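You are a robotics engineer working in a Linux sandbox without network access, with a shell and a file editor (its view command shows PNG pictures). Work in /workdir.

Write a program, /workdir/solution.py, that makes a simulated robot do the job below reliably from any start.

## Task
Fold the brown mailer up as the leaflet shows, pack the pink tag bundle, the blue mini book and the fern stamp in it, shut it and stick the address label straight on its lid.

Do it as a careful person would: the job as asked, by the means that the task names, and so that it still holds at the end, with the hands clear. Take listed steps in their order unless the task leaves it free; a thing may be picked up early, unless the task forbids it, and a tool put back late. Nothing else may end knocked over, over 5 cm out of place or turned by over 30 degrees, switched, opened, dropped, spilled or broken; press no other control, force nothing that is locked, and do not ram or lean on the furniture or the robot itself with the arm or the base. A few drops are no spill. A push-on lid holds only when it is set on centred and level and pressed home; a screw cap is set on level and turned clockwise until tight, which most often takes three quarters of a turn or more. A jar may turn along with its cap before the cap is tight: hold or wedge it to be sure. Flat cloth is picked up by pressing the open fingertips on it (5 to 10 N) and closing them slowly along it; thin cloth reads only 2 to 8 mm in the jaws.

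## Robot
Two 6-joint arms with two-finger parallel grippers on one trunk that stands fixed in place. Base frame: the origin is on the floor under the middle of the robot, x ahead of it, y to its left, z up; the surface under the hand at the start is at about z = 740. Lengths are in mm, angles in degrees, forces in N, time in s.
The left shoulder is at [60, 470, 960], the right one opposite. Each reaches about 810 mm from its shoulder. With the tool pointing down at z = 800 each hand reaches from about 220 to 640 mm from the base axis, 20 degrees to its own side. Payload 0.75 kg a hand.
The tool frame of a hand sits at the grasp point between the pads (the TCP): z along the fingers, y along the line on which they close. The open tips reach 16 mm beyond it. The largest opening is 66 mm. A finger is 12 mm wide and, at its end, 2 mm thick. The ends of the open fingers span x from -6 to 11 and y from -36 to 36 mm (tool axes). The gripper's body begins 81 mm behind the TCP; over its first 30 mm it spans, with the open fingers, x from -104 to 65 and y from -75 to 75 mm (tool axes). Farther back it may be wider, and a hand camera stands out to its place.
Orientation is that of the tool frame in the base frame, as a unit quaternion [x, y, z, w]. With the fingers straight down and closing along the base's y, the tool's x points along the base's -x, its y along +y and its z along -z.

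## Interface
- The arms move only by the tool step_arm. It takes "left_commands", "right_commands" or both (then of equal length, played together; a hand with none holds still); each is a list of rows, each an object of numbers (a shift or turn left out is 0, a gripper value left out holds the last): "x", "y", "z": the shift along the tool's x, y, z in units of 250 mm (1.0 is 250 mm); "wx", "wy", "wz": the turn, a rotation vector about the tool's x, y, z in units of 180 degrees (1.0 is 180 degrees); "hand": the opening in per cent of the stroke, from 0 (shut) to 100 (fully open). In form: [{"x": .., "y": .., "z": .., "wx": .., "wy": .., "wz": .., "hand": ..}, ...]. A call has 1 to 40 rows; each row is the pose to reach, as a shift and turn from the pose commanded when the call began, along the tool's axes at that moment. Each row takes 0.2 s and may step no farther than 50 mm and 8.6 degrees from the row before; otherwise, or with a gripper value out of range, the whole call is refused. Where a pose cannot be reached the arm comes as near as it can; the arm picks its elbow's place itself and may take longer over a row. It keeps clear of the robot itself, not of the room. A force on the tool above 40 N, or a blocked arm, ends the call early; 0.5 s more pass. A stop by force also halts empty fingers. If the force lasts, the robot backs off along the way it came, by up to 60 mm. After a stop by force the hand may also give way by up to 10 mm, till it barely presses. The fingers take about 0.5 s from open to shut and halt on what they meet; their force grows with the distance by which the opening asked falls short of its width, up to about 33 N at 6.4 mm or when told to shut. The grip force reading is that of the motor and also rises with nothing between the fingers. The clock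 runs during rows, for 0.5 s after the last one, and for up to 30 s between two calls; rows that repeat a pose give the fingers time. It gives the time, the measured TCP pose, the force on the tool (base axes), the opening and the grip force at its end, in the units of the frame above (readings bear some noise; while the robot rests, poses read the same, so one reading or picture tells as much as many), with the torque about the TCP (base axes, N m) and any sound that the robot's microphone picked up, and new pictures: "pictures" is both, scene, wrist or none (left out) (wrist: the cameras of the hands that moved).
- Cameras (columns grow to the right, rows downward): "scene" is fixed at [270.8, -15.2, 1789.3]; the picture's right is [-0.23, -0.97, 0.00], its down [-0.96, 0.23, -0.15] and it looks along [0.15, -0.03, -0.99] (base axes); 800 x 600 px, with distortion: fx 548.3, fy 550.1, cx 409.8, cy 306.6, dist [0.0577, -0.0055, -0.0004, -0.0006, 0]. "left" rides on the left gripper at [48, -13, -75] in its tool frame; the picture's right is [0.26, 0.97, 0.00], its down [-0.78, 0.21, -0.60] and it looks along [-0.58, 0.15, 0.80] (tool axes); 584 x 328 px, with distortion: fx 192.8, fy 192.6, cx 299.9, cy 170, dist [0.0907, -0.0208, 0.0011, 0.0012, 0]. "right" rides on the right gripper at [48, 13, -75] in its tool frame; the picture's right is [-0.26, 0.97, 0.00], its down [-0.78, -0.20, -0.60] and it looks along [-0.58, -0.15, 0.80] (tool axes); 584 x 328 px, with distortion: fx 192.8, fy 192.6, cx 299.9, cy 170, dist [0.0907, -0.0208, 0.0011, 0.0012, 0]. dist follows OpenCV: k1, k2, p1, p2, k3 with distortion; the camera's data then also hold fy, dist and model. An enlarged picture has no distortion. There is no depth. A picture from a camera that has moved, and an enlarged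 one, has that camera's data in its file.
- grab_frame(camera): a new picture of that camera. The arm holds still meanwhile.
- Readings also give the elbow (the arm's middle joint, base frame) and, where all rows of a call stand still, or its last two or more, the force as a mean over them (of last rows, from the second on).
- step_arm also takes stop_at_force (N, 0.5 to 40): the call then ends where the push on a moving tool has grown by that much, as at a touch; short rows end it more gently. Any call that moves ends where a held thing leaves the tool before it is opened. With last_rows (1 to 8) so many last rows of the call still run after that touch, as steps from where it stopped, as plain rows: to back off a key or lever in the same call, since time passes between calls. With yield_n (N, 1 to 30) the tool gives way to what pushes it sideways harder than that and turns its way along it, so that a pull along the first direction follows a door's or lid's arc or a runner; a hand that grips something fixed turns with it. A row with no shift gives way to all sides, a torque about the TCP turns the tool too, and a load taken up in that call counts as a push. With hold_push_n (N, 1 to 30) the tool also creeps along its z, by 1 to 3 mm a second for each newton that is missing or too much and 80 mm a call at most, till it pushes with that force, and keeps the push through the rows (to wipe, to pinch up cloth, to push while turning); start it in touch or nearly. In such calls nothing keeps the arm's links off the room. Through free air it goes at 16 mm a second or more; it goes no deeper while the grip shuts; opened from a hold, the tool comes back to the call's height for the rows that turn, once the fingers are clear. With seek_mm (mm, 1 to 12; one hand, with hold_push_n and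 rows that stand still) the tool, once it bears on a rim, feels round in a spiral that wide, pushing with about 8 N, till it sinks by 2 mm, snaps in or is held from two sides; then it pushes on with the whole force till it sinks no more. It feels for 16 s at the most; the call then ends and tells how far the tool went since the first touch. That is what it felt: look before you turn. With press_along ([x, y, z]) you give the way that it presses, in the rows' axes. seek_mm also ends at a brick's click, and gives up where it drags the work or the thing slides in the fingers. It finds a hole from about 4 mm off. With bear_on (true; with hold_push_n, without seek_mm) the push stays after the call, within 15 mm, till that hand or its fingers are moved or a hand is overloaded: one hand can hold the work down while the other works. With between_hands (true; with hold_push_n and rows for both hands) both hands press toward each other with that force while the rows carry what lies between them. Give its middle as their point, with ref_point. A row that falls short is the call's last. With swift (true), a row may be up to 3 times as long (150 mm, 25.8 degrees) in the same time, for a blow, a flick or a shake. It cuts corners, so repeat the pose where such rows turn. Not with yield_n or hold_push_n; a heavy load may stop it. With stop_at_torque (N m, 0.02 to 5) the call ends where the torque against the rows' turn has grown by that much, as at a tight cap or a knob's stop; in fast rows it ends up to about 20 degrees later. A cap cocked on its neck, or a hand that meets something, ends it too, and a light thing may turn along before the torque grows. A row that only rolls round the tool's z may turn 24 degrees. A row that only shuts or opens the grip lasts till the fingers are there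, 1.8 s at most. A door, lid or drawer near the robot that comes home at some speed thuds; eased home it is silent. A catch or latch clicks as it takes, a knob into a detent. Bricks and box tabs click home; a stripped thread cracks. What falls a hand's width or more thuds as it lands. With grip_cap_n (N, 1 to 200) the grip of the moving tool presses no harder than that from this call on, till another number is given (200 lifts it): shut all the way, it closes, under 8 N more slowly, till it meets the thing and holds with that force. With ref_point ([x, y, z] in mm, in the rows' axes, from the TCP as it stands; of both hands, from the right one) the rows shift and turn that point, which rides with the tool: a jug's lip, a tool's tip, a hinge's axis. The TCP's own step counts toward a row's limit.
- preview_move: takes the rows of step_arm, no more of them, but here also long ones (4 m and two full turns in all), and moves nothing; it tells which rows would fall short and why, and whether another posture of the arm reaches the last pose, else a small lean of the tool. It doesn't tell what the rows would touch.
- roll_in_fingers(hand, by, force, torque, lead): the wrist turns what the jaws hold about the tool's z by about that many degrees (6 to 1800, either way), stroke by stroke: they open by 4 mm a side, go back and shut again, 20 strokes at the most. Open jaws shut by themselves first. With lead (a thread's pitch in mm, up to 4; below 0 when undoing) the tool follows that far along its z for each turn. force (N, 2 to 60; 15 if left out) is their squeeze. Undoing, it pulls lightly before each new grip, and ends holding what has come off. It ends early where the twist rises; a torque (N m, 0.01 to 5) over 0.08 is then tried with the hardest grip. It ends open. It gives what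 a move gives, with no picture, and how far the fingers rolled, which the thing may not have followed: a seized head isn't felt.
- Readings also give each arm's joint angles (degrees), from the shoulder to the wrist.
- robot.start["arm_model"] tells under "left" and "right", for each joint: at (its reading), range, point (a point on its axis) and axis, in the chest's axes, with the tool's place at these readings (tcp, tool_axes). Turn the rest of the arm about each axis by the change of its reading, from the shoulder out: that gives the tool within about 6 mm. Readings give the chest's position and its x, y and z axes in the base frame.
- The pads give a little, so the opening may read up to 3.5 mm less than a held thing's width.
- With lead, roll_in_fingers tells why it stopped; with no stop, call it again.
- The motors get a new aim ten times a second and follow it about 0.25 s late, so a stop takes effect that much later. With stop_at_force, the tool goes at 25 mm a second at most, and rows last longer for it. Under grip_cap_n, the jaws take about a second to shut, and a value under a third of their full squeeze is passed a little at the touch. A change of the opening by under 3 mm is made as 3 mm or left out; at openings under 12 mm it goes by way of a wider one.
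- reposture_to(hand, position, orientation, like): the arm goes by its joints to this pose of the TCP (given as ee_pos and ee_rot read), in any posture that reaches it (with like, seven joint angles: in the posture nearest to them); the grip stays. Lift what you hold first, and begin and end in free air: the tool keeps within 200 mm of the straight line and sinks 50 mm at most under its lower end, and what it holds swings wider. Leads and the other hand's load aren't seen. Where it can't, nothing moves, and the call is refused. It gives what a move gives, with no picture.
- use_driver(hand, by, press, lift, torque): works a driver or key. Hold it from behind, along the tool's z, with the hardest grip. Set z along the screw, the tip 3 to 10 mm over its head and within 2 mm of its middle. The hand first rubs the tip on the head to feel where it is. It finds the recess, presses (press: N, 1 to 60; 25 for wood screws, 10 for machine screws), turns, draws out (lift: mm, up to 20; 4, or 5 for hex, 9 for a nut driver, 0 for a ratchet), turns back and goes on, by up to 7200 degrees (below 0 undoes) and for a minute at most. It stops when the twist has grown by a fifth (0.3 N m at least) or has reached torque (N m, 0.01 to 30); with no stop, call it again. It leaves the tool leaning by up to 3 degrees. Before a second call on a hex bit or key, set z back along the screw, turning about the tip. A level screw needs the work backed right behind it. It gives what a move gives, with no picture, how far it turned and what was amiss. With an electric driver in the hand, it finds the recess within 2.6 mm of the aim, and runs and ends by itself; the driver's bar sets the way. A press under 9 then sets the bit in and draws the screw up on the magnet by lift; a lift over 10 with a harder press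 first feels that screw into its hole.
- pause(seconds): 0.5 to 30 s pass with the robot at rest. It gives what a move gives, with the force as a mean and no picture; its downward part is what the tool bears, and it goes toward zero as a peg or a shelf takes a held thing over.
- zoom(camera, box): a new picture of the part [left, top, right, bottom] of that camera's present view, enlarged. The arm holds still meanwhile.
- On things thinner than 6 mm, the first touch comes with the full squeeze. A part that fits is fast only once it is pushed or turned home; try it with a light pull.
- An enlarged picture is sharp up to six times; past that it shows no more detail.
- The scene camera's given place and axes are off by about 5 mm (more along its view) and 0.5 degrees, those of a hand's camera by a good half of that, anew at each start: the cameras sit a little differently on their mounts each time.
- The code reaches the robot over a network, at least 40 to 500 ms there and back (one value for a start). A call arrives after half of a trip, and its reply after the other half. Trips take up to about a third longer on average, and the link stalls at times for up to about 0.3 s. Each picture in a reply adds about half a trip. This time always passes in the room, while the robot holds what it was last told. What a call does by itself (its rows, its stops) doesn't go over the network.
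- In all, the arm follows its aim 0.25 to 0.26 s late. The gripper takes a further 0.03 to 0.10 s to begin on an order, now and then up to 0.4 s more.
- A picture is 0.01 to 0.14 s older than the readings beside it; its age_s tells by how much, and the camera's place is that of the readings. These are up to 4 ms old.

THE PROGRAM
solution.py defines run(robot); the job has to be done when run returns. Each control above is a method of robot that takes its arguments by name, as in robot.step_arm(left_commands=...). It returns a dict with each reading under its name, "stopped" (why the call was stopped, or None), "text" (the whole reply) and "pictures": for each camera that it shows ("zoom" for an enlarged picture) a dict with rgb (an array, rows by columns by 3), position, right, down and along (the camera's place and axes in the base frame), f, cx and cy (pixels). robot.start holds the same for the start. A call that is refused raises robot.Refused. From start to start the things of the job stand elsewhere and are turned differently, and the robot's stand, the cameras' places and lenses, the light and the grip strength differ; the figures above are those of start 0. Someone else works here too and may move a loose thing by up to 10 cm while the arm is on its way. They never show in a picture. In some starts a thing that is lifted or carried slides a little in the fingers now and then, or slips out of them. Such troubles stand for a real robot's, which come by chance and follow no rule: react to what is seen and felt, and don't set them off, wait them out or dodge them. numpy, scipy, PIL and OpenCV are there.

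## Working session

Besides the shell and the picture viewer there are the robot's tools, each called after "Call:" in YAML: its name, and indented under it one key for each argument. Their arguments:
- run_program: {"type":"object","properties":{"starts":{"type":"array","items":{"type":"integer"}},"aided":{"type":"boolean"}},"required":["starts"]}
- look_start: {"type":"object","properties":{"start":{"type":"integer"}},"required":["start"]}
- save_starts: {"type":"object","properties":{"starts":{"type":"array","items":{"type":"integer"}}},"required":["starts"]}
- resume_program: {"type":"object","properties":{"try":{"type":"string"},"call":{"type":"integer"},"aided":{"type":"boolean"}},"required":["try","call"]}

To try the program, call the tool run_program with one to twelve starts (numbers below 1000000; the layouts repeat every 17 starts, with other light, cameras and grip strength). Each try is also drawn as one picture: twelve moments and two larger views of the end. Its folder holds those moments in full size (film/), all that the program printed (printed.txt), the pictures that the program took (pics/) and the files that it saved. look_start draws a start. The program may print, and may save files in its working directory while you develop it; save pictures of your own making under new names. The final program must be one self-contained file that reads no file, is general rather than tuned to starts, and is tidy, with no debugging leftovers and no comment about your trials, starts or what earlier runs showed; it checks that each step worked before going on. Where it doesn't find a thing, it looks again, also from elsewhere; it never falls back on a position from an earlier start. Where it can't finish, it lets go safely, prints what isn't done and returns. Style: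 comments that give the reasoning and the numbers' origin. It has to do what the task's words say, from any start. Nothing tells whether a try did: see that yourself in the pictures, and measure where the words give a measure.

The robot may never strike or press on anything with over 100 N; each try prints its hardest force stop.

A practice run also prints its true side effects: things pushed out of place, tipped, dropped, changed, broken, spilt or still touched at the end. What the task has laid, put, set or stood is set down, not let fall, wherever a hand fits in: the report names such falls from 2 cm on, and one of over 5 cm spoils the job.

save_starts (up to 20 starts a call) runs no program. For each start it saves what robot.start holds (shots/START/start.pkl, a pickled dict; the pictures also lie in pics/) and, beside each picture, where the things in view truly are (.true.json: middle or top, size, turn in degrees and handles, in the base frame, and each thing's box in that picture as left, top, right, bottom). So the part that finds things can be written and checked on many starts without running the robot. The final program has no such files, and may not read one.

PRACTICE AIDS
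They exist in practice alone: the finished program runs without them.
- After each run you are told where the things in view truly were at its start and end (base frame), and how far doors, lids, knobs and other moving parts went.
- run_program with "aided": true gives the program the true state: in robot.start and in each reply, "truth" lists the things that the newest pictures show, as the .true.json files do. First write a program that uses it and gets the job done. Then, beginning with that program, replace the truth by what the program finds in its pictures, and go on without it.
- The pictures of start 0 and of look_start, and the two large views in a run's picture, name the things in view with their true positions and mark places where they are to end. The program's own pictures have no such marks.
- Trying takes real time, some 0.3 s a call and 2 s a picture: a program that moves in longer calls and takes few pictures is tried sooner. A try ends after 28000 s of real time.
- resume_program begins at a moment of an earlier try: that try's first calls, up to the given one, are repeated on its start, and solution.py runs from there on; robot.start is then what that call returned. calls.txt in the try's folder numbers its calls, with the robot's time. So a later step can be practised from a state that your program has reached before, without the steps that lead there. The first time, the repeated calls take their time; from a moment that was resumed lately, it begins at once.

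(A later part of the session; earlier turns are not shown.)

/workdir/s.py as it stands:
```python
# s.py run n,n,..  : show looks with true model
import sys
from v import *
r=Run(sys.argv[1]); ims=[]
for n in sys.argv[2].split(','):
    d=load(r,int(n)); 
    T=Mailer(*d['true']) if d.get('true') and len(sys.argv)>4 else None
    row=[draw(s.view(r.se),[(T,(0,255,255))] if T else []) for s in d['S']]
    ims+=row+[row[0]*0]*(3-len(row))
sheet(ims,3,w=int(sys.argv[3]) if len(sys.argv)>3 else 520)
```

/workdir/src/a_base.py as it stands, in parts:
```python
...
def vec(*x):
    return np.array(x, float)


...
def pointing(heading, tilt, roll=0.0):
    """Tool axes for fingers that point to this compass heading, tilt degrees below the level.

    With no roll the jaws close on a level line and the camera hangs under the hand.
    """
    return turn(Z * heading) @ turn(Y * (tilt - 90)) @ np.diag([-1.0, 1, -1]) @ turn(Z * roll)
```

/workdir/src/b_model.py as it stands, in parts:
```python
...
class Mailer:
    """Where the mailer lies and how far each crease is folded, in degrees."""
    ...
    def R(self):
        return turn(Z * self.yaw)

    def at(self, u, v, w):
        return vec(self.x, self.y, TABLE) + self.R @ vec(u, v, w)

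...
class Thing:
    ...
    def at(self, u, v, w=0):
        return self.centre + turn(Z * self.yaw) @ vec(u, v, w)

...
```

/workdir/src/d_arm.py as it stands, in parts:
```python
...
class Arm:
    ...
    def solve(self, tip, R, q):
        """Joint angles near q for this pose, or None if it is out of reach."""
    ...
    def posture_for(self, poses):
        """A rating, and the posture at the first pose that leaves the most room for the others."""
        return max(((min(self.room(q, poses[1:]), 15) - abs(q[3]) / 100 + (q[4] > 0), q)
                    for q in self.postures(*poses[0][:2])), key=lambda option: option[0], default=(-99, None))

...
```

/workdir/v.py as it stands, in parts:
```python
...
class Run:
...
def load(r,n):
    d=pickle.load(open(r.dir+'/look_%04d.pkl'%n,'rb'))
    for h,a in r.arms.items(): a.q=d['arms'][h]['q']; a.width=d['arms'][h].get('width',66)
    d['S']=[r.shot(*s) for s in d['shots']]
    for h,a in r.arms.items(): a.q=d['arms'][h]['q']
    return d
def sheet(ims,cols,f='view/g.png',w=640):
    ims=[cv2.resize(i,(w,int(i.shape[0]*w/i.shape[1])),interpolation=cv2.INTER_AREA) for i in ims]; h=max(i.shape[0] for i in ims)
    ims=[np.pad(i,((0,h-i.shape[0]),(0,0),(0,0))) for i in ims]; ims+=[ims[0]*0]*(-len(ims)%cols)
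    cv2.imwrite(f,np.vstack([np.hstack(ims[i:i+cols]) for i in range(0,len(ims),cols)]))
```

```bash
cd /workdir; export OMP_NUM_THREADS=1; cat src/g_things.py; cat mock.py; cat x1.py; grep -v '^$' runs/063_start13/printed.txt | awk '$1>=722 && $1<=765' | cut -c1-200; tail -22 runs/063_start15/trace.txt | cut -c1-150
```

```text
# ---------------------------------------------------------------- finding the other things
CONVINCING = 0.28       # a thing in plain view scores 0.4 to 0.75, a look-alike up to 0.2


def marking(tint, name, cell):
    """What sets a thing off, as a value for each cell; the size of that mark; and what has to lie round it."""
    light, red, green = np.moveaxis(tint, -1, 0)
    if name == 'fern stamp':
        # Its wood is like the table's. The black fern lies within 44 by 20 mm, with bare wood all round.
        bare = light > cv2.dilate(light, np.ones((int(16 / cell) | 1,) * 2)) - 0.4
        return -3 * light, (44, 20), bare & is_card(tint)
    value = {'pink tag bundle': np.clip((red - green - 0.2) / 0.15, 0, 1),
             'blue mini book': np.clip((-red / 2 - green - 0.15) / 0.15, 0, 1),
             'label': light - red - 1.3 * green}[name]
    return value, SIZES[name][:2], np.ones_like(light)


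def four_sides(ends, flanks, length, width):
    """For a rectangle about each cell, the values at the middles of its two ends and its two flanks."""
    return np.array([np.roll(layer, way * round(size / 2), axis)
                     for axis, (layer, size) in enumerate(((ends, length), (flanks, width))) for way in (1, -1)])


def recognise(shot, view, name, origin, R, reach, cell, yaws):
    """Search a plane, given by a point and its axes, for a thing's mark within its outline.

    Gives the best score, from 0 to 1, the place in the plane and the turn.
    """
    count = int((reach + 65) / cell)
    span = cell * np.arange(-count, count + 1)
    tint = view.sample(view.pixel(origin + span[:, None, None] * R[:, 0] + span[:, None] * R[:, 1]), balanced(shot.tint))
    value, mark, ground = marking(tint, name, cell)
    plan = np.dstack([value, ground, tint[..., 0], tint[..., 2]])
    length, width, rim, long, wide = (int(x / cell) | 1 for x in (*mark, 6, *SIZES[name][:2]))
    near = np.hypot(span[:, None], span) < reach
    best = (-np.inf,)
    for yaw in yaws:
        turned = cv2.warpAffine(plan, cv2.getRotationMatrix2D((count, count), -float(yaw), 1), plan.shape[:2])
        around = four_sides(cv2.blur(turned[..., :2], (width, rim)), cv2.blur(turned[..., :2], (rim, length)),
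                            length + rim, width + rim)
        contrast = np.maximum(0, cv2.blur(turned[..., 0], (width, length)) - around[..., 0].max(0))
        steps = four_sides(*[np.abs(cv2.blur(np.gradient(turned[..., 2:], axis=axis), size)).sum(-1)
                             for axis, size in enumerate(((wide, 1), (1, long)))], *np.divide(SIZES[name][:2], cell))
        score = contrast / (contrast + 0.2) * (steps / (steps + 0.03 * cell)).mean(0) * around[..., 1].prod(0) ** 2 * near
        row, col = np.unravel_index(score.argmax(), score.shape)
        if score[row, col] > best[0]:
            best = score[row, col], turn(Z * yaw) @ vec(span[row], span[col], 0), yaw
    return best


def spot_thing(b, shot, name, guess, reach, cell, yaws):
    """The thing within reach of a guess at its place, with its top at the same height; None if it is not there."""
    score, shift, yaw = recognise(shot, shot.view(b.scene_error), name, guess.at(0, 0, guess.size[2] / 2),
                                  turn(Z * guess.yaw), reach, cell, yaws)
    return Thing(guess.at(*shift), guess.yaw + yaw, guess.size) if score > CONVINCING else None


def inspect(b, arm, name, thing):
    """Measure a thing whose place is roughly known."""
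    return spot_thing(b, close_up(b, arm, thing.corners(25)), name, thing, 30, 0.7, range(-20, 21))


def find(b, name):
    """Search the side of the table where a thing belongs: with the scene camera, then with the hand's from above."""
    arm, height = (b.left, SIZES[name][2] / 2) if name in ITEMS else (b.right, SIZES['feeder'][2])
    area = Thing((430, arm.sign * 270, TABLE + height), 0, SIZES[name])

    def search(shot):
        return spot_thing(b, shot, name, area, 340, 1.5, range(-90, 90, 3))
    park(b, arm)
    thing = search(close_up(b, None, area.centre + 300 * np.array([X, Y, -X, -Y])))
    for x, y in ((330, 340), (460, 340), (330, 120)):
        if not thing:
            b.swing(arm, vec(x, arm.sign * y, TABLE + 300), pointing(0, 80, 180))
            thing = search(shoot(b, arm))
    if not thing:
        raise Failed('the %s is not in sight' % name)
    b.things[name] = thing
    if name == 'label':
        b.things['feeder'] = Thing(thing.at(38, 0, -height / 2), thing.yaw, SIZES['feeder'])
    return thing
"""kinematic stand-in: python3 mock.py start  (runs solution.py; checks row limits, reach; renders a crude picture)"""
import sys,pickle,json,copy,numpy as np,cv2
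G={'__name__':'__main__'}; exec(compile(open('solution.py').read(),'solution.py','exec'),G); globals().update({k:v for k,v in G.items() if k[0]!='_'})
class Refused(Exception): pass
G['STIFFNESS']*=1e6; G['MOCKED']=True
def hand_pts(w):
    P=[]
    for z in (-81,-111): P+=[(x,y,z) for x in(-22,22) for y in(-75,-37,0,37,75)]+[(x,y,z) for x in(-104,-60,65) for y in(-28,28)]
    P+=[(x,y,-200) for x in(-35,35) for y in(-35,35)]
    for sg in(1,-1): P+=[(x,sg*(w/2+y),z) for x,y,z in((-17,25,-46),(36,25,-46),(-10,14,-15),(22,14,-15))]
    return np.array(P,float)
WARN={}
def warn(k,v,n):
    if k not in WARN or n>WARN[k]+3: print('MOCK call',n,G['caller'](),k,v)
    WARN[k]=n
class Mock:
    Refused=Refused
    def __init__(s,k):
        s.start=pickle.load(open(f'shots/{k}/start.pkl','rb')); T=json.load(open(f'shots/{k}/pics/000_scene.true.json'))
        if isinstance(T,dict): T=[v for v in T.values() if isinstance(v,list)][0]
        for c in('left','right'): T+=json.load(open(f'shots/{k}/pics/000_{c}.true.json'))['things']
        s.start['truth']=s.truth=T; s.things={t['name']:t for t in T}; s.t=0; s.n=0; s.n0=0
        s.arms={h:Arm(h,s.start) for h in('left','right')}; s.mount={}
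        for h,a in s.arms.items():
            a.w=66; p=s.start['pictures'][h]; tcp,R=a.tool
            s.mount[h]=(R.T@(p['position']-tcp),R.T@np.column_stack([p['right'],p['down'],p['along']])); a.aim=a.q
    def adopt(s,bot,more):
        for a in bot.arms:
            b=s.arms[a.side]; b.q=a.q.copy(); b.told=a.told; b.aim=b.solve(a.told[0]+a.told[1]@TIP,a.told[1],a.q)
        s.n0=bot.link.n
        if 'M' in more: s.M=more['M']
    def pic(s,c):
        p=dict(s.start['pictures'][c])
        if c!='scene':
            a=s.arms[c]; tcp,R=a.chain(a.q)[2:]; p['position']=tcp+R@s.mount[c][0]; p['right'],p['down'],p['along']=(R@s.mount[c][1]).T
        return p
    def reply(s,cams=()):
        r={'t':round(s.t,1),'stopped':None,'text':'t: 0','pictures':{c:s.pic(c) for c in cams},'truth':s.truth}; s.n+=1
        for h,a in s.arms.items():
            p,R=a.chain(a.q)[2:]
            r.update({h+'_ee_pos':p,h+'_ee_rot':Rot.from_matrix(R).as_quat(),h+'_joint angles':np.insert(a.q,2,0),h+'_gripper_width':a.w,h+'_contact_force':[0,0,0],h+'_grasp_force':0,h+'_mean force':[0,0,0]})
        return r
    def land(s,a,p,R,like):
        q=a.solve(p+R@TIP,R,like)
        if q is None or a.margin(q)<-3: raise Refused('unreachable %s %s'%(a.side,p))
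        if np.abs(q-a.aim).max()>25 and like is a.aim: print('MOCK: joint jump',a.side,(q-a.aim).round())
        P=p+hand_pts(a.w)@R.T; n=s.n+s.n0+1
        if abs(q[4])<9: warn(a.side+' singular',q.round(),n)
        if a.margin(q)<4: warn(a.side+' limit',q.round(),n)
        m=(P[:,0]<190)&(P[:,2]<840)
        if m.any(): warn(a.side+' platform',P[m][0].round(),n)
        if P[:-16,2].min()<762: warn(a.side+' low',P[P[:,2].argmin()].round(),n)
        a.P=P
        lab=s.things.get('address label')
        if lab:
            L=Thing(lab['centre'],wrap(lab['yaw']+90,180),SIZES['label']); F=Thing(L.at(38,0),L.yaw,SIZES['feeder']); Q=np.vstack([P,p+R@TIP]); Q=Q[Q[:,2]<820]
            if len(Q) and F.gap(Q)<5: warn(a.side+' feeder',round(F.gap(Q)),n)
        for nm in ITEMS:
            t=s.things.get(nm); Q=np.vstack([P]+[p+R@(TIP+sg*a.w/2*Y) for sg in(1,-1)]); Q=Q[Q[:,2]<762]
            if t and len(Q) and s.floor(a)<20 and Thing(t['centre'],t['yaw'],t['size']).gap(Q)<8: warn(a.side+' '+nm,round(Thing(t['centre'],t['yaw'],t['size']).gap(Q)),n)
        for o in s.arms.values():
            if o is not a and hasattr(o,'P') and np.linalg.norm(P[:,None]-o.P,axis=2).min()<13: warn('hands near',np.linalg.norm(P[:,None]-o.P,axis=2).min().round(),n)
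        d=q-a.aim; a.way=np.where(abs(d)>1e-3,np.sign(d),a.way); a.aim=q; a.told=(p,R); sag,band=a.lag(q); a.q=np.clip(a.q,q+sag-band,q+sag+band)
    def floor(s,a):
        f=sys._getframe()
        while f:
            n=f.f_code.co_name
            if n=='pack': return f.f_locals['thing'].size[1]
            if n in('fold_wing','roll_strip'): return 9
            f=f.f_back
        return 2.2
    def step_arm(s,pictures=None,**k):
        for h,a in s.arms.items():
            rows=k.get(h+'_commands')
            if not rows: continue
            assert 1<=len(rows)<=40; p0,R0=a.told
            for r in rows:
                p=p0+R0@vec(r['x'],r['y'],r['z'])*250; R=R0@turn(vec(r['wx'],r['wy'],r['wz'])*180)
                if np.linalg.norm(p-a.told[0])>50 or np.linalg.norm(turn_of(R@a.told[1].T))>8.6: raise Refused('row too long %s %s'%(p-a.told[0],turn_of(R@a.told[1].T)))
                s.land(a,p,R,a.aim); a.w=max(r['hand']*.66,s.floor(a))
            n=len(rows)
        s.t+=0.2*n+0.7
        s.pinches=getattr(s,'pinches',0)+(k.get('grip_cap_n')==30)
        if k.get('grip_cap_n')==30 and s.pinches%3==0: return {**s.reply(),'text':'heard: click, click'}
        return s.reply([h for h in s.arms if k.get(h+'_commands')]*(pictures in('wrist','both'))+['scene']*(pictures in('scene','both')))
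    def reposture_to(s,hand,position,orientation,like):
        s.land(s.arms[hand],vec(*position),Rot.from_quat(orientation).as_matrix(),np.array(like)[JOINTS]); s.t+=2.5; return s.reply()
    def pause(s,seconds): s.t+=seconds; return s.reply()
    def preview_move(s,**k): return {'text':'ok'}
    def grab_frame(s,camera): s.n+=1; return {'text':'','pictures':{camera:s.pic(camera)},'truth':s.truth}
    def zoom(s,camera,box): s.n+=1; return {'text':'','pictures':{'zoom':s.pic(camera)},'truth':s.truth}
if __name__=='__main__':
    for k in sys.argv[1:]:
        m=Mock(int(k)); G['MOCK']=m; import os; os.makedirs('/tmp/mock',exist_ok=True); os.chdir('/tmp/mock'); G['run'](m); os.chdir('/workdir'); print('start',k,'t',round(m.t),'calls',m.n)
real_swing=Robot.swing
def swing(s,arm,tip,R,later=()):
    rating,q=arm.posture_for([(tip,R),*later])
    if rating<3:
        print('rating',round(rating,1),arm.side,caller(),short(s.mailer) if s.mailer else '')
        if rating<0:
          for q in arm.postures(tip,R):
            print('  from',q.round())
            for k in range(len(later)):
                r=arm.room(q,later[:k+1]); qq=q
                for p in later[:k+1]:
                    for part in (.25,.5,.75,1):
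                        a,Ra=arm.pose(qq); qq2=arm.solve(a+(p[0]-a)*part,turn(turn_of(p[1]@Ra.T)*part)@Ra,qq)
                        if qq2 is None: break
                        qq=qq2
                print('    ',k,round(r),qq.round())
    return real_swing(s,arm,tip,R,later)
Robot.swing=swing
real_slide=Bench.slide
def slide(s,g):
    print('slide',caller(),g.x,g.y); real_slide(s,g)
Bench.slide=slide
real_plan=Robot.plan
def plan(s,*a):
    try: return real_plan(s,*a)
    except Failed as e: print(e); raise
Robot.plan=plan
real_curl=curl_strip
def curl_strip(b,arm):
    real_curl(b,arm); b.mailer.folds['front']=84 if arm.sign>0 else 91; b.mailer.folds['back']=82 if arm.sign>0 else 92
725 spot fern stamp None 0.57 (array([373., 285., 748.]), -12) ('err', array([ 3., -2.,  0.]), 1)
728 spot fern stamp l 0.45 (array([378., 284., 748.]), -12) ('err', array([ 7., -3.,  0.]), 1)
  737 grip 39.6 miss [ 2.8 -0.4  2.1]
746 1264s : F=91 B=89 FeL=90 BeL=85? oL=90 tL=81 iL=98? FeR=90 BeR=87? oR=90 tR=82 iR=97 @363,-19,0.1 | err 0.3 -0.7 -0.2 {'front ear L': -5} q 0.86
748 spot fern stamp None 0.58 (array([391., 286., 748.]), 0) ('err', array([ 2., -1.,  0.]), 1)
751 spot fern stamp l 0.22 None None
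759 1282s : F=91 B=89 FeL=90 BeL=85? oL=90 tL=81 iL=98? FeR=90 BeR=87? oR=90 tR=82 iR=97 @363,-19,0.1 | err 0.2 -0.6 -0.2 {'front ear L': -5} q 0.86
761 spot fern stamp None 0.58 (array([391., 286., 748.]), 0) ('err', array([ 2., -1.,  0.]), 1)
764 spot fern stamp l 0.22 None None
858 peel_label:1967 r tip [  61. -304.   76.] miss [0.4 1.  0.5] F [ 5.  3. -3.] w 27.6
859 peel_label:1968 r tip [  58. -301.   86.] miss [-1.9  3.5 -2.2] F [-1.  0. -3.] w 6.0
860 grip:1183 r tip [  60. -304.   87.] miss [-0.2  1.2 -1.1] F [-1. -0. -1.] w 0.2
861 peel_label:1970 r tip [  52. -303.  139.] miss [ 0.6  0.3 -0.5] F [ 5.  3. -4.] w 0.2
862 peel_label:1972 r tip [  61. -306.  234.] miss [ 0.5 -1.5 -1.5] F [-1.  1. -4.] w 0.2
869 settle:580 r tip [  -3. -129.  215.] miss [-0.1  0.6 -0.5] F [ 1.  1. -2.] w 0.2
875 stick_label:2002 r tip [ -2. -18. 174.] miss [-1.7  2.2 -0.8] F [1. 1. 3.] w 0.2
876 stick_label:2006 r tip [-12. -17. 162.] miss [-0.2  0.3  0. ] F [1. 1. 3.] w 0.2
877 stick_label:2006 r tip [-12. -17. 154.] miss [-0.   0.2 -0.4] F [1. 1. 3.] w 0.2
878 stick_label:2006 r tip [-23. -17. 144.] miss [ 0.8  0.5 -0.3] F [0. 0. 2.] w 0.2
879 stick_label:2006 r tip [-32. -17. 131.] miss [-0.2  0.4 -0.6] F [2. 1. 3.] w 0.2
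880 stick_label:2006 r tip [-38. -18. 117.] miss [-0.6  0.  -1.2] F [1. 1. 3.] w 0.2
881 stick_label:2006 r tip [-40. -18. 105.] miss [-0.4 -0.1 -0.7] F [-0.  1.  2.] w 0.2
883 press:1261 l tip [ 24. -20.  86.] miss [-1.7 -0.3 -0.1] F [ 1. -0.  2.] w 0.0
884 settle:580 l tip [ 26. -18.  83.] miss [-0.1  1.9 -3.5] F [-3.  2.  3.] w 0.0
885 settle:580 l tip [ 28. -18.  83.] miss [ 1.7  1.8 -3.1] F [ 1. -1.  2.] w 0.0
886 press:1263 l tip [ 28. -19.  78.] miss [2.  1.4 0.8] F [-0. -1.  8.] w 0.0
887 ungrip:1187 r tip [-40. -18. 104.] miss [-1.  -0.5 -1.8] F [-0.  2.  3.] w 10.4
888 stick_label:2012 r tip [-69. -17. 103.] miss [-0.3  0.4 -0.1] F [ 3.  8. -4.] w 10.4
889 leave:1178 r tip [ -63. -288.  235.] miss [-0.8  0.8  0.2] F [2. 4. 1.] w 10.4
889 leave:1178 l tip [ 28. -18.  77.] miss [  73.4 -314.1 -158. ] F [-0. -1.  9.] w 0.0
890 leave:1178 l tip [ 66. -92.  80.] miss [0. 0. 0.] F [-8. 14. 24.] w 0.0
```

```bash
cd /workdir; export OMP_NUM_THREADS=1; cat > t70.py <<'E'
from v import *
ims=[]
r=Run('063_start13')
for n in (728,751):
    d=load(r,n); ims.append(d['S'][0].given.rgb[:,:,::-1])
for name,n in (('063_start15',864),('063_start16',848)):
    r=Run(name); d=load(r,n); i=d['shots'][-1][0]
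    print(r.files[i+1:i+3])
    ims.append(cv2.imread(r.files[i+1]))
    ims.append(cv2.imread(r.files[i]))
sheet(ims,3,w=560)
E
python3 t70.py; cat src/c_view.py; cat src/f_survey.py
```

```text
['runs/063_start15/pics/936_zoom.png']
['runs/063_start16/pics/915_zoom.png', 'runs/063_start16/pics/944_zoom.png']


# ---------------------------------------------------------------- pictures
class View:
    """A picture with its camera."""

    def __init__(self, picture):
        self.rgb = picture['rgb']
        self.eye = np.array(picture['position'], float)
        R = np.column_stack([picture['right'], picture['down'], picture['along']]).astype(float)
        self.R = Rot.from_matrix(R).as_matrix()
        self.f = vec(picture['f'], picture.get('fy', picture['f']))
        self.c = vec(picture['cx'], picture['cy'])
        dist = picture.get('dist')
        self.dist = np.zeros(5) if dist is None else np.array(dist, float)

    def moved(self, R, shift, about):
        """The same picture with its camera turned about a point and shifted."""
        other = object.__new__(View)
        other.__dict__.update(self.__dict__)
        other.R, other.eye = R @ self.R, about + R @ (self.eye - about) + shift
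        return other

    def pixel(self, points):
        p = (np.asarray(points, float) - self.eye) @ self.R
        depth = np.maximum(p[..., 2], 1.0)
        # Far outside the picture the lens polynomial would fold points back into it.
        x, y = np.clip(p[..., 0] / depth, -2.2, 2.2), np.clip(p[..., 1] / depth, -2.2, 2.2)
        k1, k2, p1, p2, k3 = self.dist
        r2 = np.minimum(x * x + y * y, 3.2)
        g = 1 + r2 * (k1 + r2 * (k2 + r2 * k3))
        return self.c + self.f * np.stack([x * g + 2 * p1 * x * y + p2 * (r2 + 2 * x * x),
                                           y * g + 2 * p2 * x * y + p1 * (r2 + 2 * y * y)], -1)

    def rays(self, pixels):
        ideal = ((np.asarray(pixels, float) - self.c) / self.f).reshape(-1, 1, 2)
        xy = cv2.undistortPoints(ideal, np.eye(3), self.dist).reshape(-1, 2)
        return np.column_stack([xy, np.ones(len(xy))]) @ self.R.T

    def on_level(self, pixels, z):
        rays = self.rays(pixels)
        return self.eye + rays * ((z - self.eye[2]) / rays[:, 2])[:, None]

    def inside(self, pixels, margin=2):
        h, w = self.rgb.shape[:2]
        return ((pixels[..., 0] > margin) & (pixels[..., 0] < w - 1 - margin)
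                & (pixels[..., 1] > margin) & (pixels[..., 1] < h - 1 - margin))

    def sample(self, pixels, image=None):
        """Colours at a table (rows, columns, 2) of pixels; black outside the picture."""
        return cv2.remap(self.rgb if image is None else image, pixels.astype(np.float32), None,
                         cv2.INTER_LINEAR)

    def plan(self, xs, ys, z):
        """The picture laid on the level z: one row for each of xs, one column for each of ys."""
        grid = np.stack([*np.meshgrid(xs, ys, indexing='ij'), np.full((len(xs), len(ys)), z)], -1)
        return self.sample(self.pixel(grid))


def tints(rgb):
    """Log brightness, log red over green and log green over blue: shade changes only the first."""
    log = np.log(rgb.astype(np.float32) + 6)
    return np.stack([log.mean(-1), log[..., 0] - log[..., 1], log[..., 1] - log[..., 2]], -1)


# ---------------------------------------------------------------- first look
def park(b, *arms):
    """Hands out to the sides, clear of the table and of the scene camera's view."""
    for arm in arms:
        b.swing(arm, vec(250, arm.sign * 520, 1080), pointing(0, 90))
        b.duty[arm] = 'away'


def shoot(b, arm=None):
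    camera = arm.side if arm else 'scene'
    return Shot(b.link.grab_frame(camera=camera)['pictures'][camera], arm)


def close_up(b, arm, points):
    """An enlarged picture of these points; the robot widens the frame to the picture's shape."""
    view = b.cameras[arm].view(b.scene_error, arm and arm.q)
    size = vec(*view.rgb.shape[1::-1])
    pixels = np.clip(view.pixel(points), 0, size)
    # Past six times there is no more detail.
    span = size * np.clip(((np.ptp(pixels, axis=0) + 24) / size).max(), 1 / 6, 1)
    corner = np.clip((pixels.min(0) + pixels.max(0) - span) / 2, 0, size - span)
    box = [int(x) for x in (*corner, *(corner + span))]
    return Shot(b.link.zoom(camera=arm.side if arm else 'scene', box=box)['pictures']['zoom'], arm)


def sight_blank(b):
    """The flat blank in the scene camera's picture: the picture, the rough place and the edges."""
    shot = shoot(b)
    mailer = find_blank(shot)
    if mailer:
        shot = close_up(b, None, mailer.outline())
        edges = trace_blank(shot, shot.given, mailer)
        if edges:
            return shot, mailer, edges
    raise Failed('the flat mailer is not in sight')


def measure_robot(b):
    """Use the flat blank as a target to measure the errors of arms and cameras."""
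    park(b, *b.arms)
    shot, mailer, edges = sight_blank(b)
    traced = [(shot, edges)]
    for arm in b.arms:
        s = arm.sign
        # Postures like those of the work: from the side, the front and the back, rolled both ways.
        for x, y, heading, tilt, roll in ((310, 200, -60, 88, 0), (310, 170, -90, 60, 80), (270, 40, -10, 70, 80),
                                          (270, 60, 0, 75, 0), (320, -30, -60, 75, -70), (340, 130, -90, 55, -90),
                                          (440, 130, -130, 70, -60), (430, 120, -140, 75, 10), (370, 120, -90, 70, 0),
                                          (320, 290, -78, 16, 180)):
            b.swing(arm, vec(x, s * y, 880 if tilt > 20 else 975), pointing(s * heading, tilt, s * roll))
            b.wait(0.5)
            shot = shoot(b, arm)
            edges = trace_blank(shot, shot.view(None), mailer)
            if edges:
                traced.append((shot, edges))
        park(b, arm)
    # The blank has to have lain still meanwhile, and each hand has to have seen it from most places.
    if sight_blank(b)[1].apart(mailer) > 12 or min(sum(s.arm is arm for s, _ in traced) for arm in b.arms) < 6:
        raise Failed('the mailer was not seen lying still')
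    mailer, scene_error, spread = calibrate(traced, mailer, b.arms)
    if spread > 1:
        raise Failed('the pictures of the mailer do not agree')
    b.mailer, b.scene_error = mailer, scene_error


def survey(b):
    b.until(lambda: b.mailer, lambda: measure_robot(b), 3)
    for name in (*ITEMS, 'label'):
        find(b, name)
```

View /workdir/view/g.png

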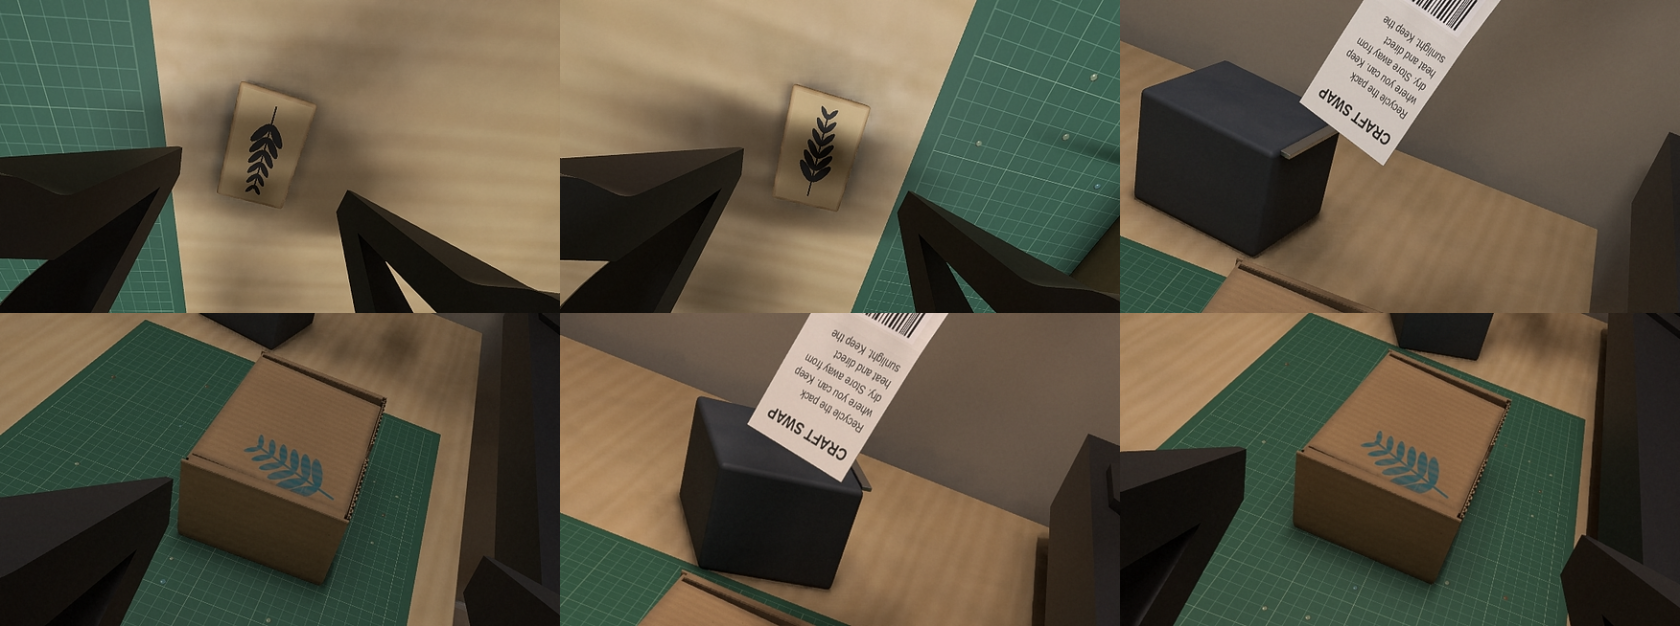

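```bash
cd /workdir; export OMP_NUM_THREADS=1; cat > t71.py <<'E'
from v import *
r=Run('063_start15'); a=r.arms['left']; print(a.offsets)
M=Mailer(374,-25,1.6); R=M.R@pointing(-100,54); p=M.at(28,-19,77)
rating,q=a.posture_for([(vec(320,270,975),R),(p+100*Z,R),(p,R)]); print(rating,q)
for t in np.linspace(0,1,12): q=a.solve(vec(320,270,975)*(1-t)+t*(p+100*Z),R,q)
for w in (100,75,50,25,0,25,50):
    q=a.solve(p+w*Z,R,q); print(w,q)
E
python3 t71.py; grep -n 'roll_strip\|settle' runs/063_start8/trace.txt | awk -F: '{split($2,a," "); if ((a[1]>=594 && a[1]<=616) || (a[1]>=694 && a[1]<=716)) print}' | cut -d: -f2- | cut -c1-140;  grep -v '^$' runs/063_start8/printed.txt | head -1; echo; awk '$1>=637 && $1<=658' runs/063_start15/trace.txt | grep -v 'watch\|leave' | cut -c1-140; echo;  awk '$1>=590 && $1<=614' runs/063_start6/trace.txt | grep -v 'watch\|leave'| cut -c1-140
```

```text
[-0.5 -0.   0.6 -0.9  1.8 -1.5]
15.601019388445351 [ 15.8  -9.1 121.   39.9  66.1 -96.8]
100 [ 47.7  39.6  61.4  33.4  56.6 -62.1]
75 [ 47.7  41.   63.8  34.8  53.5 -64.6]
50 [ 47.7  42.7  65.6  36.2  50.5 -67.1]
25 [ 47.7  44.7  67.   37.8  47.9 -69.6]
0 [ 47.7  47.   67.8  39.5  45.4 -72.1]
25 [ 47.7  44.7  67.   37.8  47.9 -69.6]
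50 [ 47.7  42.7  65.6  36.2  50.5 -67.1]
598 roll_strip:1668 l tip [-15. 219.  66.] miss [-0.9  0.1 -0.8] F [ 1. -2.  1.] w 39.9
599 roll_strip:1669 l tip [-16. 133.  72.] miss [ 0.8  1.  -1.8] F [-4.  4.  2.] w 65.7
600 settle:580 l tip [-16. 131.  74.] miss [ 0.3 -0.8 -0.2] F [ 1.  0. -3.] w 65.7
601 roll_strip:1671 l tip [-14. 119.  69.] miss [2.3 5.4 5.3] F [-2. 11. 16.] w 64.4
602 roll_strip:1672 l tip [-4. 67. 40.] miss [ 0.2 -0.4  0.9] F [-4.  6.  4.] w 58.4
608 roll_strip:1677 l tip [-10.  76.  25.] miss [-0.3 -3.5  2.9] F [-3.  4.  3.] w 32.0
609 settle:580 l tip [-11.  79.  22.] miss [-1.2 -0.5 -0.2] F [-1. -1.  4.] w 32.0
610 settle:580 l tip [-11.  80.  21.] miss [-1.1  0.3 -1.3] F [ 0. -2.  4.] w 32.0
611 settle:580 l tip [-11.  81.  21.] miss [-0.8  1.  -1.4] F [-3.  2.  2.] w 32.0
612 roll_strip:1679 l tip [-9. 90. 22.] miss [ 1.4 -0.1  2.3] F [ 4. -6. -2.] w 8.6
613 roll_strip:1683 l tip [-9. 91. 22.] miss [0.7 1.3 1.9] F [-1.  0.  4.] w 8.6
614 roll_strip:1683 l tip [-10.  92.  14.] miss [-0.4  2.  -4.3] F [ 1. -3. 11.] w 9.2
695 roll_strip:1668 r tip [ -10. -221.   68.] miss [ 0.4 -1.7  0.4] F [-0. -2.  6.] w 39.6
696 roll_strip:1669 r tip [  -8. -132.   75.] miss [1.7 0.4 0.6] F [-4. -5.  3.] w 65.3
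697 settle:580 r tip [  -8. -131.   76.] miss [2.4 1.8 2.4] F [ 5.  4. -1.] w 65.3
698 settle:580 r tip [  -8. -131.   77.] miss [2.1 1.3 2.9] F [ 3.  2. -0.] w 65.3
699 roll_strip:1671 r tip [  -9. -113.   63.] miss [1.1 1.4 0.2] F [-4. -5.  3.] w 65.7
700 roll_strip:1672 r tip [ -9. -67.  39.] miss [ 1.1  0.1 -0.1] F [-2. -7.  3.] w 60.7
706 roll_strip:1677 r tip [-10. -75.  27.] miss [0.3 4.3 4.8] F [-3. -4.  5.] w 31.4
707 settle:580 r tip [-11. -80.  21.] miss [-1.4 -0.2 -1.6] F [-4. -3.  5.] w 32.7
708 settle:580 r tip [-11. -81.  20.] miss [-0.6 -1.8 -2.5] F [ 4.  8. -1.] w 32.3
709 settle:580 r tip [-11. -82.  20.] miss [-0.7 -2.7 -2.5] F [ 2.  3. -0.] w 32.3
710 roll_strip:1679 r tip [-12. -93.  19.] miss [-1.7 -3.  -1.1] F [2. 2. 1.] w 8.2
711 roll_strip:1683 r tip [-11. -93.  18.] miss [-1.3 -2.6 -1.5] F [4. 7. 5.] w 8.6
712 roll_strip:1683 r tip [-13. -95.  10.] miss [-3.1 -5.3 -8.1] F [ 0.  3. 11.] w 8.9
713 roll_strip:1691 r tip [-13. -75.  29.] miss [-2.7 -5.2 -6.1] F [ 2.  3. -3.] w 50.5
716 roll_strip:1677 r tip [-12. -83.  19.] miss [-2.2 -3.1 -3.8] F [-3. -7.  3.] w 33.0
survey  @263,2,-27.3 [-3.3  0.5 -0.3] [ 1.1  0.3 -0.2 -2.2  0.6  2.6] [-0.1  0.2  0.1  0.2  1.   1. ]

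638 roll_strip:1668 r tip [ -10. -221.   69.] miss [ 0.5 -1.   1.8] F [0. 0. 3.] w 39.8
639 roll_strip:1669 r tip [  -9. -134.   74.] miss [ 1.  -1.2  0.1] F [-3. -6.  1.] w 65.6
640 settle:580 r tip [  -9. -132.   74.] miss [0.9 0.6 0.1] F [ 1. -0.  3.] w 65.6
641 settle:580 r tip [ -10. -133.   74.] miss [ 0.3  0.2 -0. ] F [ 1. -1.  3.] w 65.6
642 roll_strip:1671 r tip [  -6. -120.   69.] miss [ 4.4 -5.3  5.6] F [ -8. -20.  17.] w 64.0
643 roll_strip:1672 r tip [-10. -65.  42.] miss [0.5 2.3 2.2] F [-3. -6.  3.] w 60.8
649 roll_strip:1677 r tip [-12. -75.  25.] miss [-1.7  4.7  2.5] F [-4. -6.  3.] w 33.2
650 settle:580 r tip [-11. -76.  23.] miss [-1.4  3.   0.7] F [-4. -2.  3.] w 33.2
651 settle:580 r tip [-10. -80.  21.] miss [-0.2 -0.4 -1. ] F [1. 1. 3.] w 33.2
652 settle:580 r tip [-10. -81.  21.] miss [-0.4 -1.1 -1.5] F [ 3.  7. -1.] w 33.4
653 roll_strip:1679 r tip [-10. -90.  22.] miss [0.5 0.  1.6] F [4. 7. 1.] w 8.4
654 roll_strip:1683 r tip [ -9. -90.  22.] miss [0.6 0.2 2. ] F [3. 5. 5.] w 8.4
655 roll_strip:1683 r tip [-10. -90.  22.] miss [ 0.4 -0.1  3.6] F [ 0.  2. 20.] w 8.4
656 roll_strip:1683 r tip [-10. -90.  20.] miss [ 0.4 -0.   3.9] F [-0.  0. 27.] w 8.6

593 roll_strip:1668 l tip [-17. 220.  69.] miss [1.4 2.4 2. ] F [ 1. -0.  5.] w 39.7
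594 roll_strip:1669 l tip [-22. 132.  75.] miss [1.2 1.6 0.6] F [-2.  4.  2.] w 65.9
595 settle:580 l tip [-23. 129.  73.] miss [-0.3 -1.3 -1.3] F [2. 1. 3.] w 65.9
596 settle:580 l tip [-24. 130.  73.] miss [-0.7 -0.  -1.4] F [ 0.  1. -4.] w 65.9
597 settle:580 l tip [-23. 129.  75.] miss [ 0.4 -0.7  0.7] F [-0.  1. -4.] w 65.9
598 roll_strip:1671 l tip [-21. 114.  67.] miss [2.1 2.1 3.6] F [-5.  6. 12.] w 65.3
599 roll_strip:1672 l tip [ 6. 71. 43.] miss [4.3 1.8 3.3] F [-4.  6.  6.] w 58.6
605 roll_strip:1677 l tip [-8. 74. 25.] miss [ 1.6 -5.   2.4] F [-3.  3.  2.] w 32.7
606 settle:580 l tip [-10.  78.  23.] miss [-0.  -1.8  0.4] F [ 2. -2.  2.] w 32.7
607 settle:580 l tip [-10.  79.  23.] miss [ 0.2 -0.9  0.4] F [ 0. -1.  4.] w 32.7
608 settle:580 l tip [-11.  81.  21.] miss [-1.2  1.3 -1.2] F [-0. -1.  2.] w 32.7
609 roll_strip:1679 l tip [-10.  91.  21.] miss [-0.1  0.9  1. ] F [ 5. -4. -1.] w 8.4
610 roll_strip:1683 l tip [-10.  92.  21.] miss [-0.3  1.7  0.6] F [ 5. -5.  2.] w 8.6
611 roll_strip:1683 l tip [-12.  92.  15.] miss [-1.5  2.3 -3.2] F [ 3. -4. 12.] w 8.9
612 roll_strip:1691 l tip [-9. 72. 35.] miss [1.  2.1 0.2] F [ 5. -4. -3.] w 52.9
```

```bash
cd /workdir; export OMP_NUM_THREADS=1; python3 s.py 063_start8 693,705,715 560
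```

```text
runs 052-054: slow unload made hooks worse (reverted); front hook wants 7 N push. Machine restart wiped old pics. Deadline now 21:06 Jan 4
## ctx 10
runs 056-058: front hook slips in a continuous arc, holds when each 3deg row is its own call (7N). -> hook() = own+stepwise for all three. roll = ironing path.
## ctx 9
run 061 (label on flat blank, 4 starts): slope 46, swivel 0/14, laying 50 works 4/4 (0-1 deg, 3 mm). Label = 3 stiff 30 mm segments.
```

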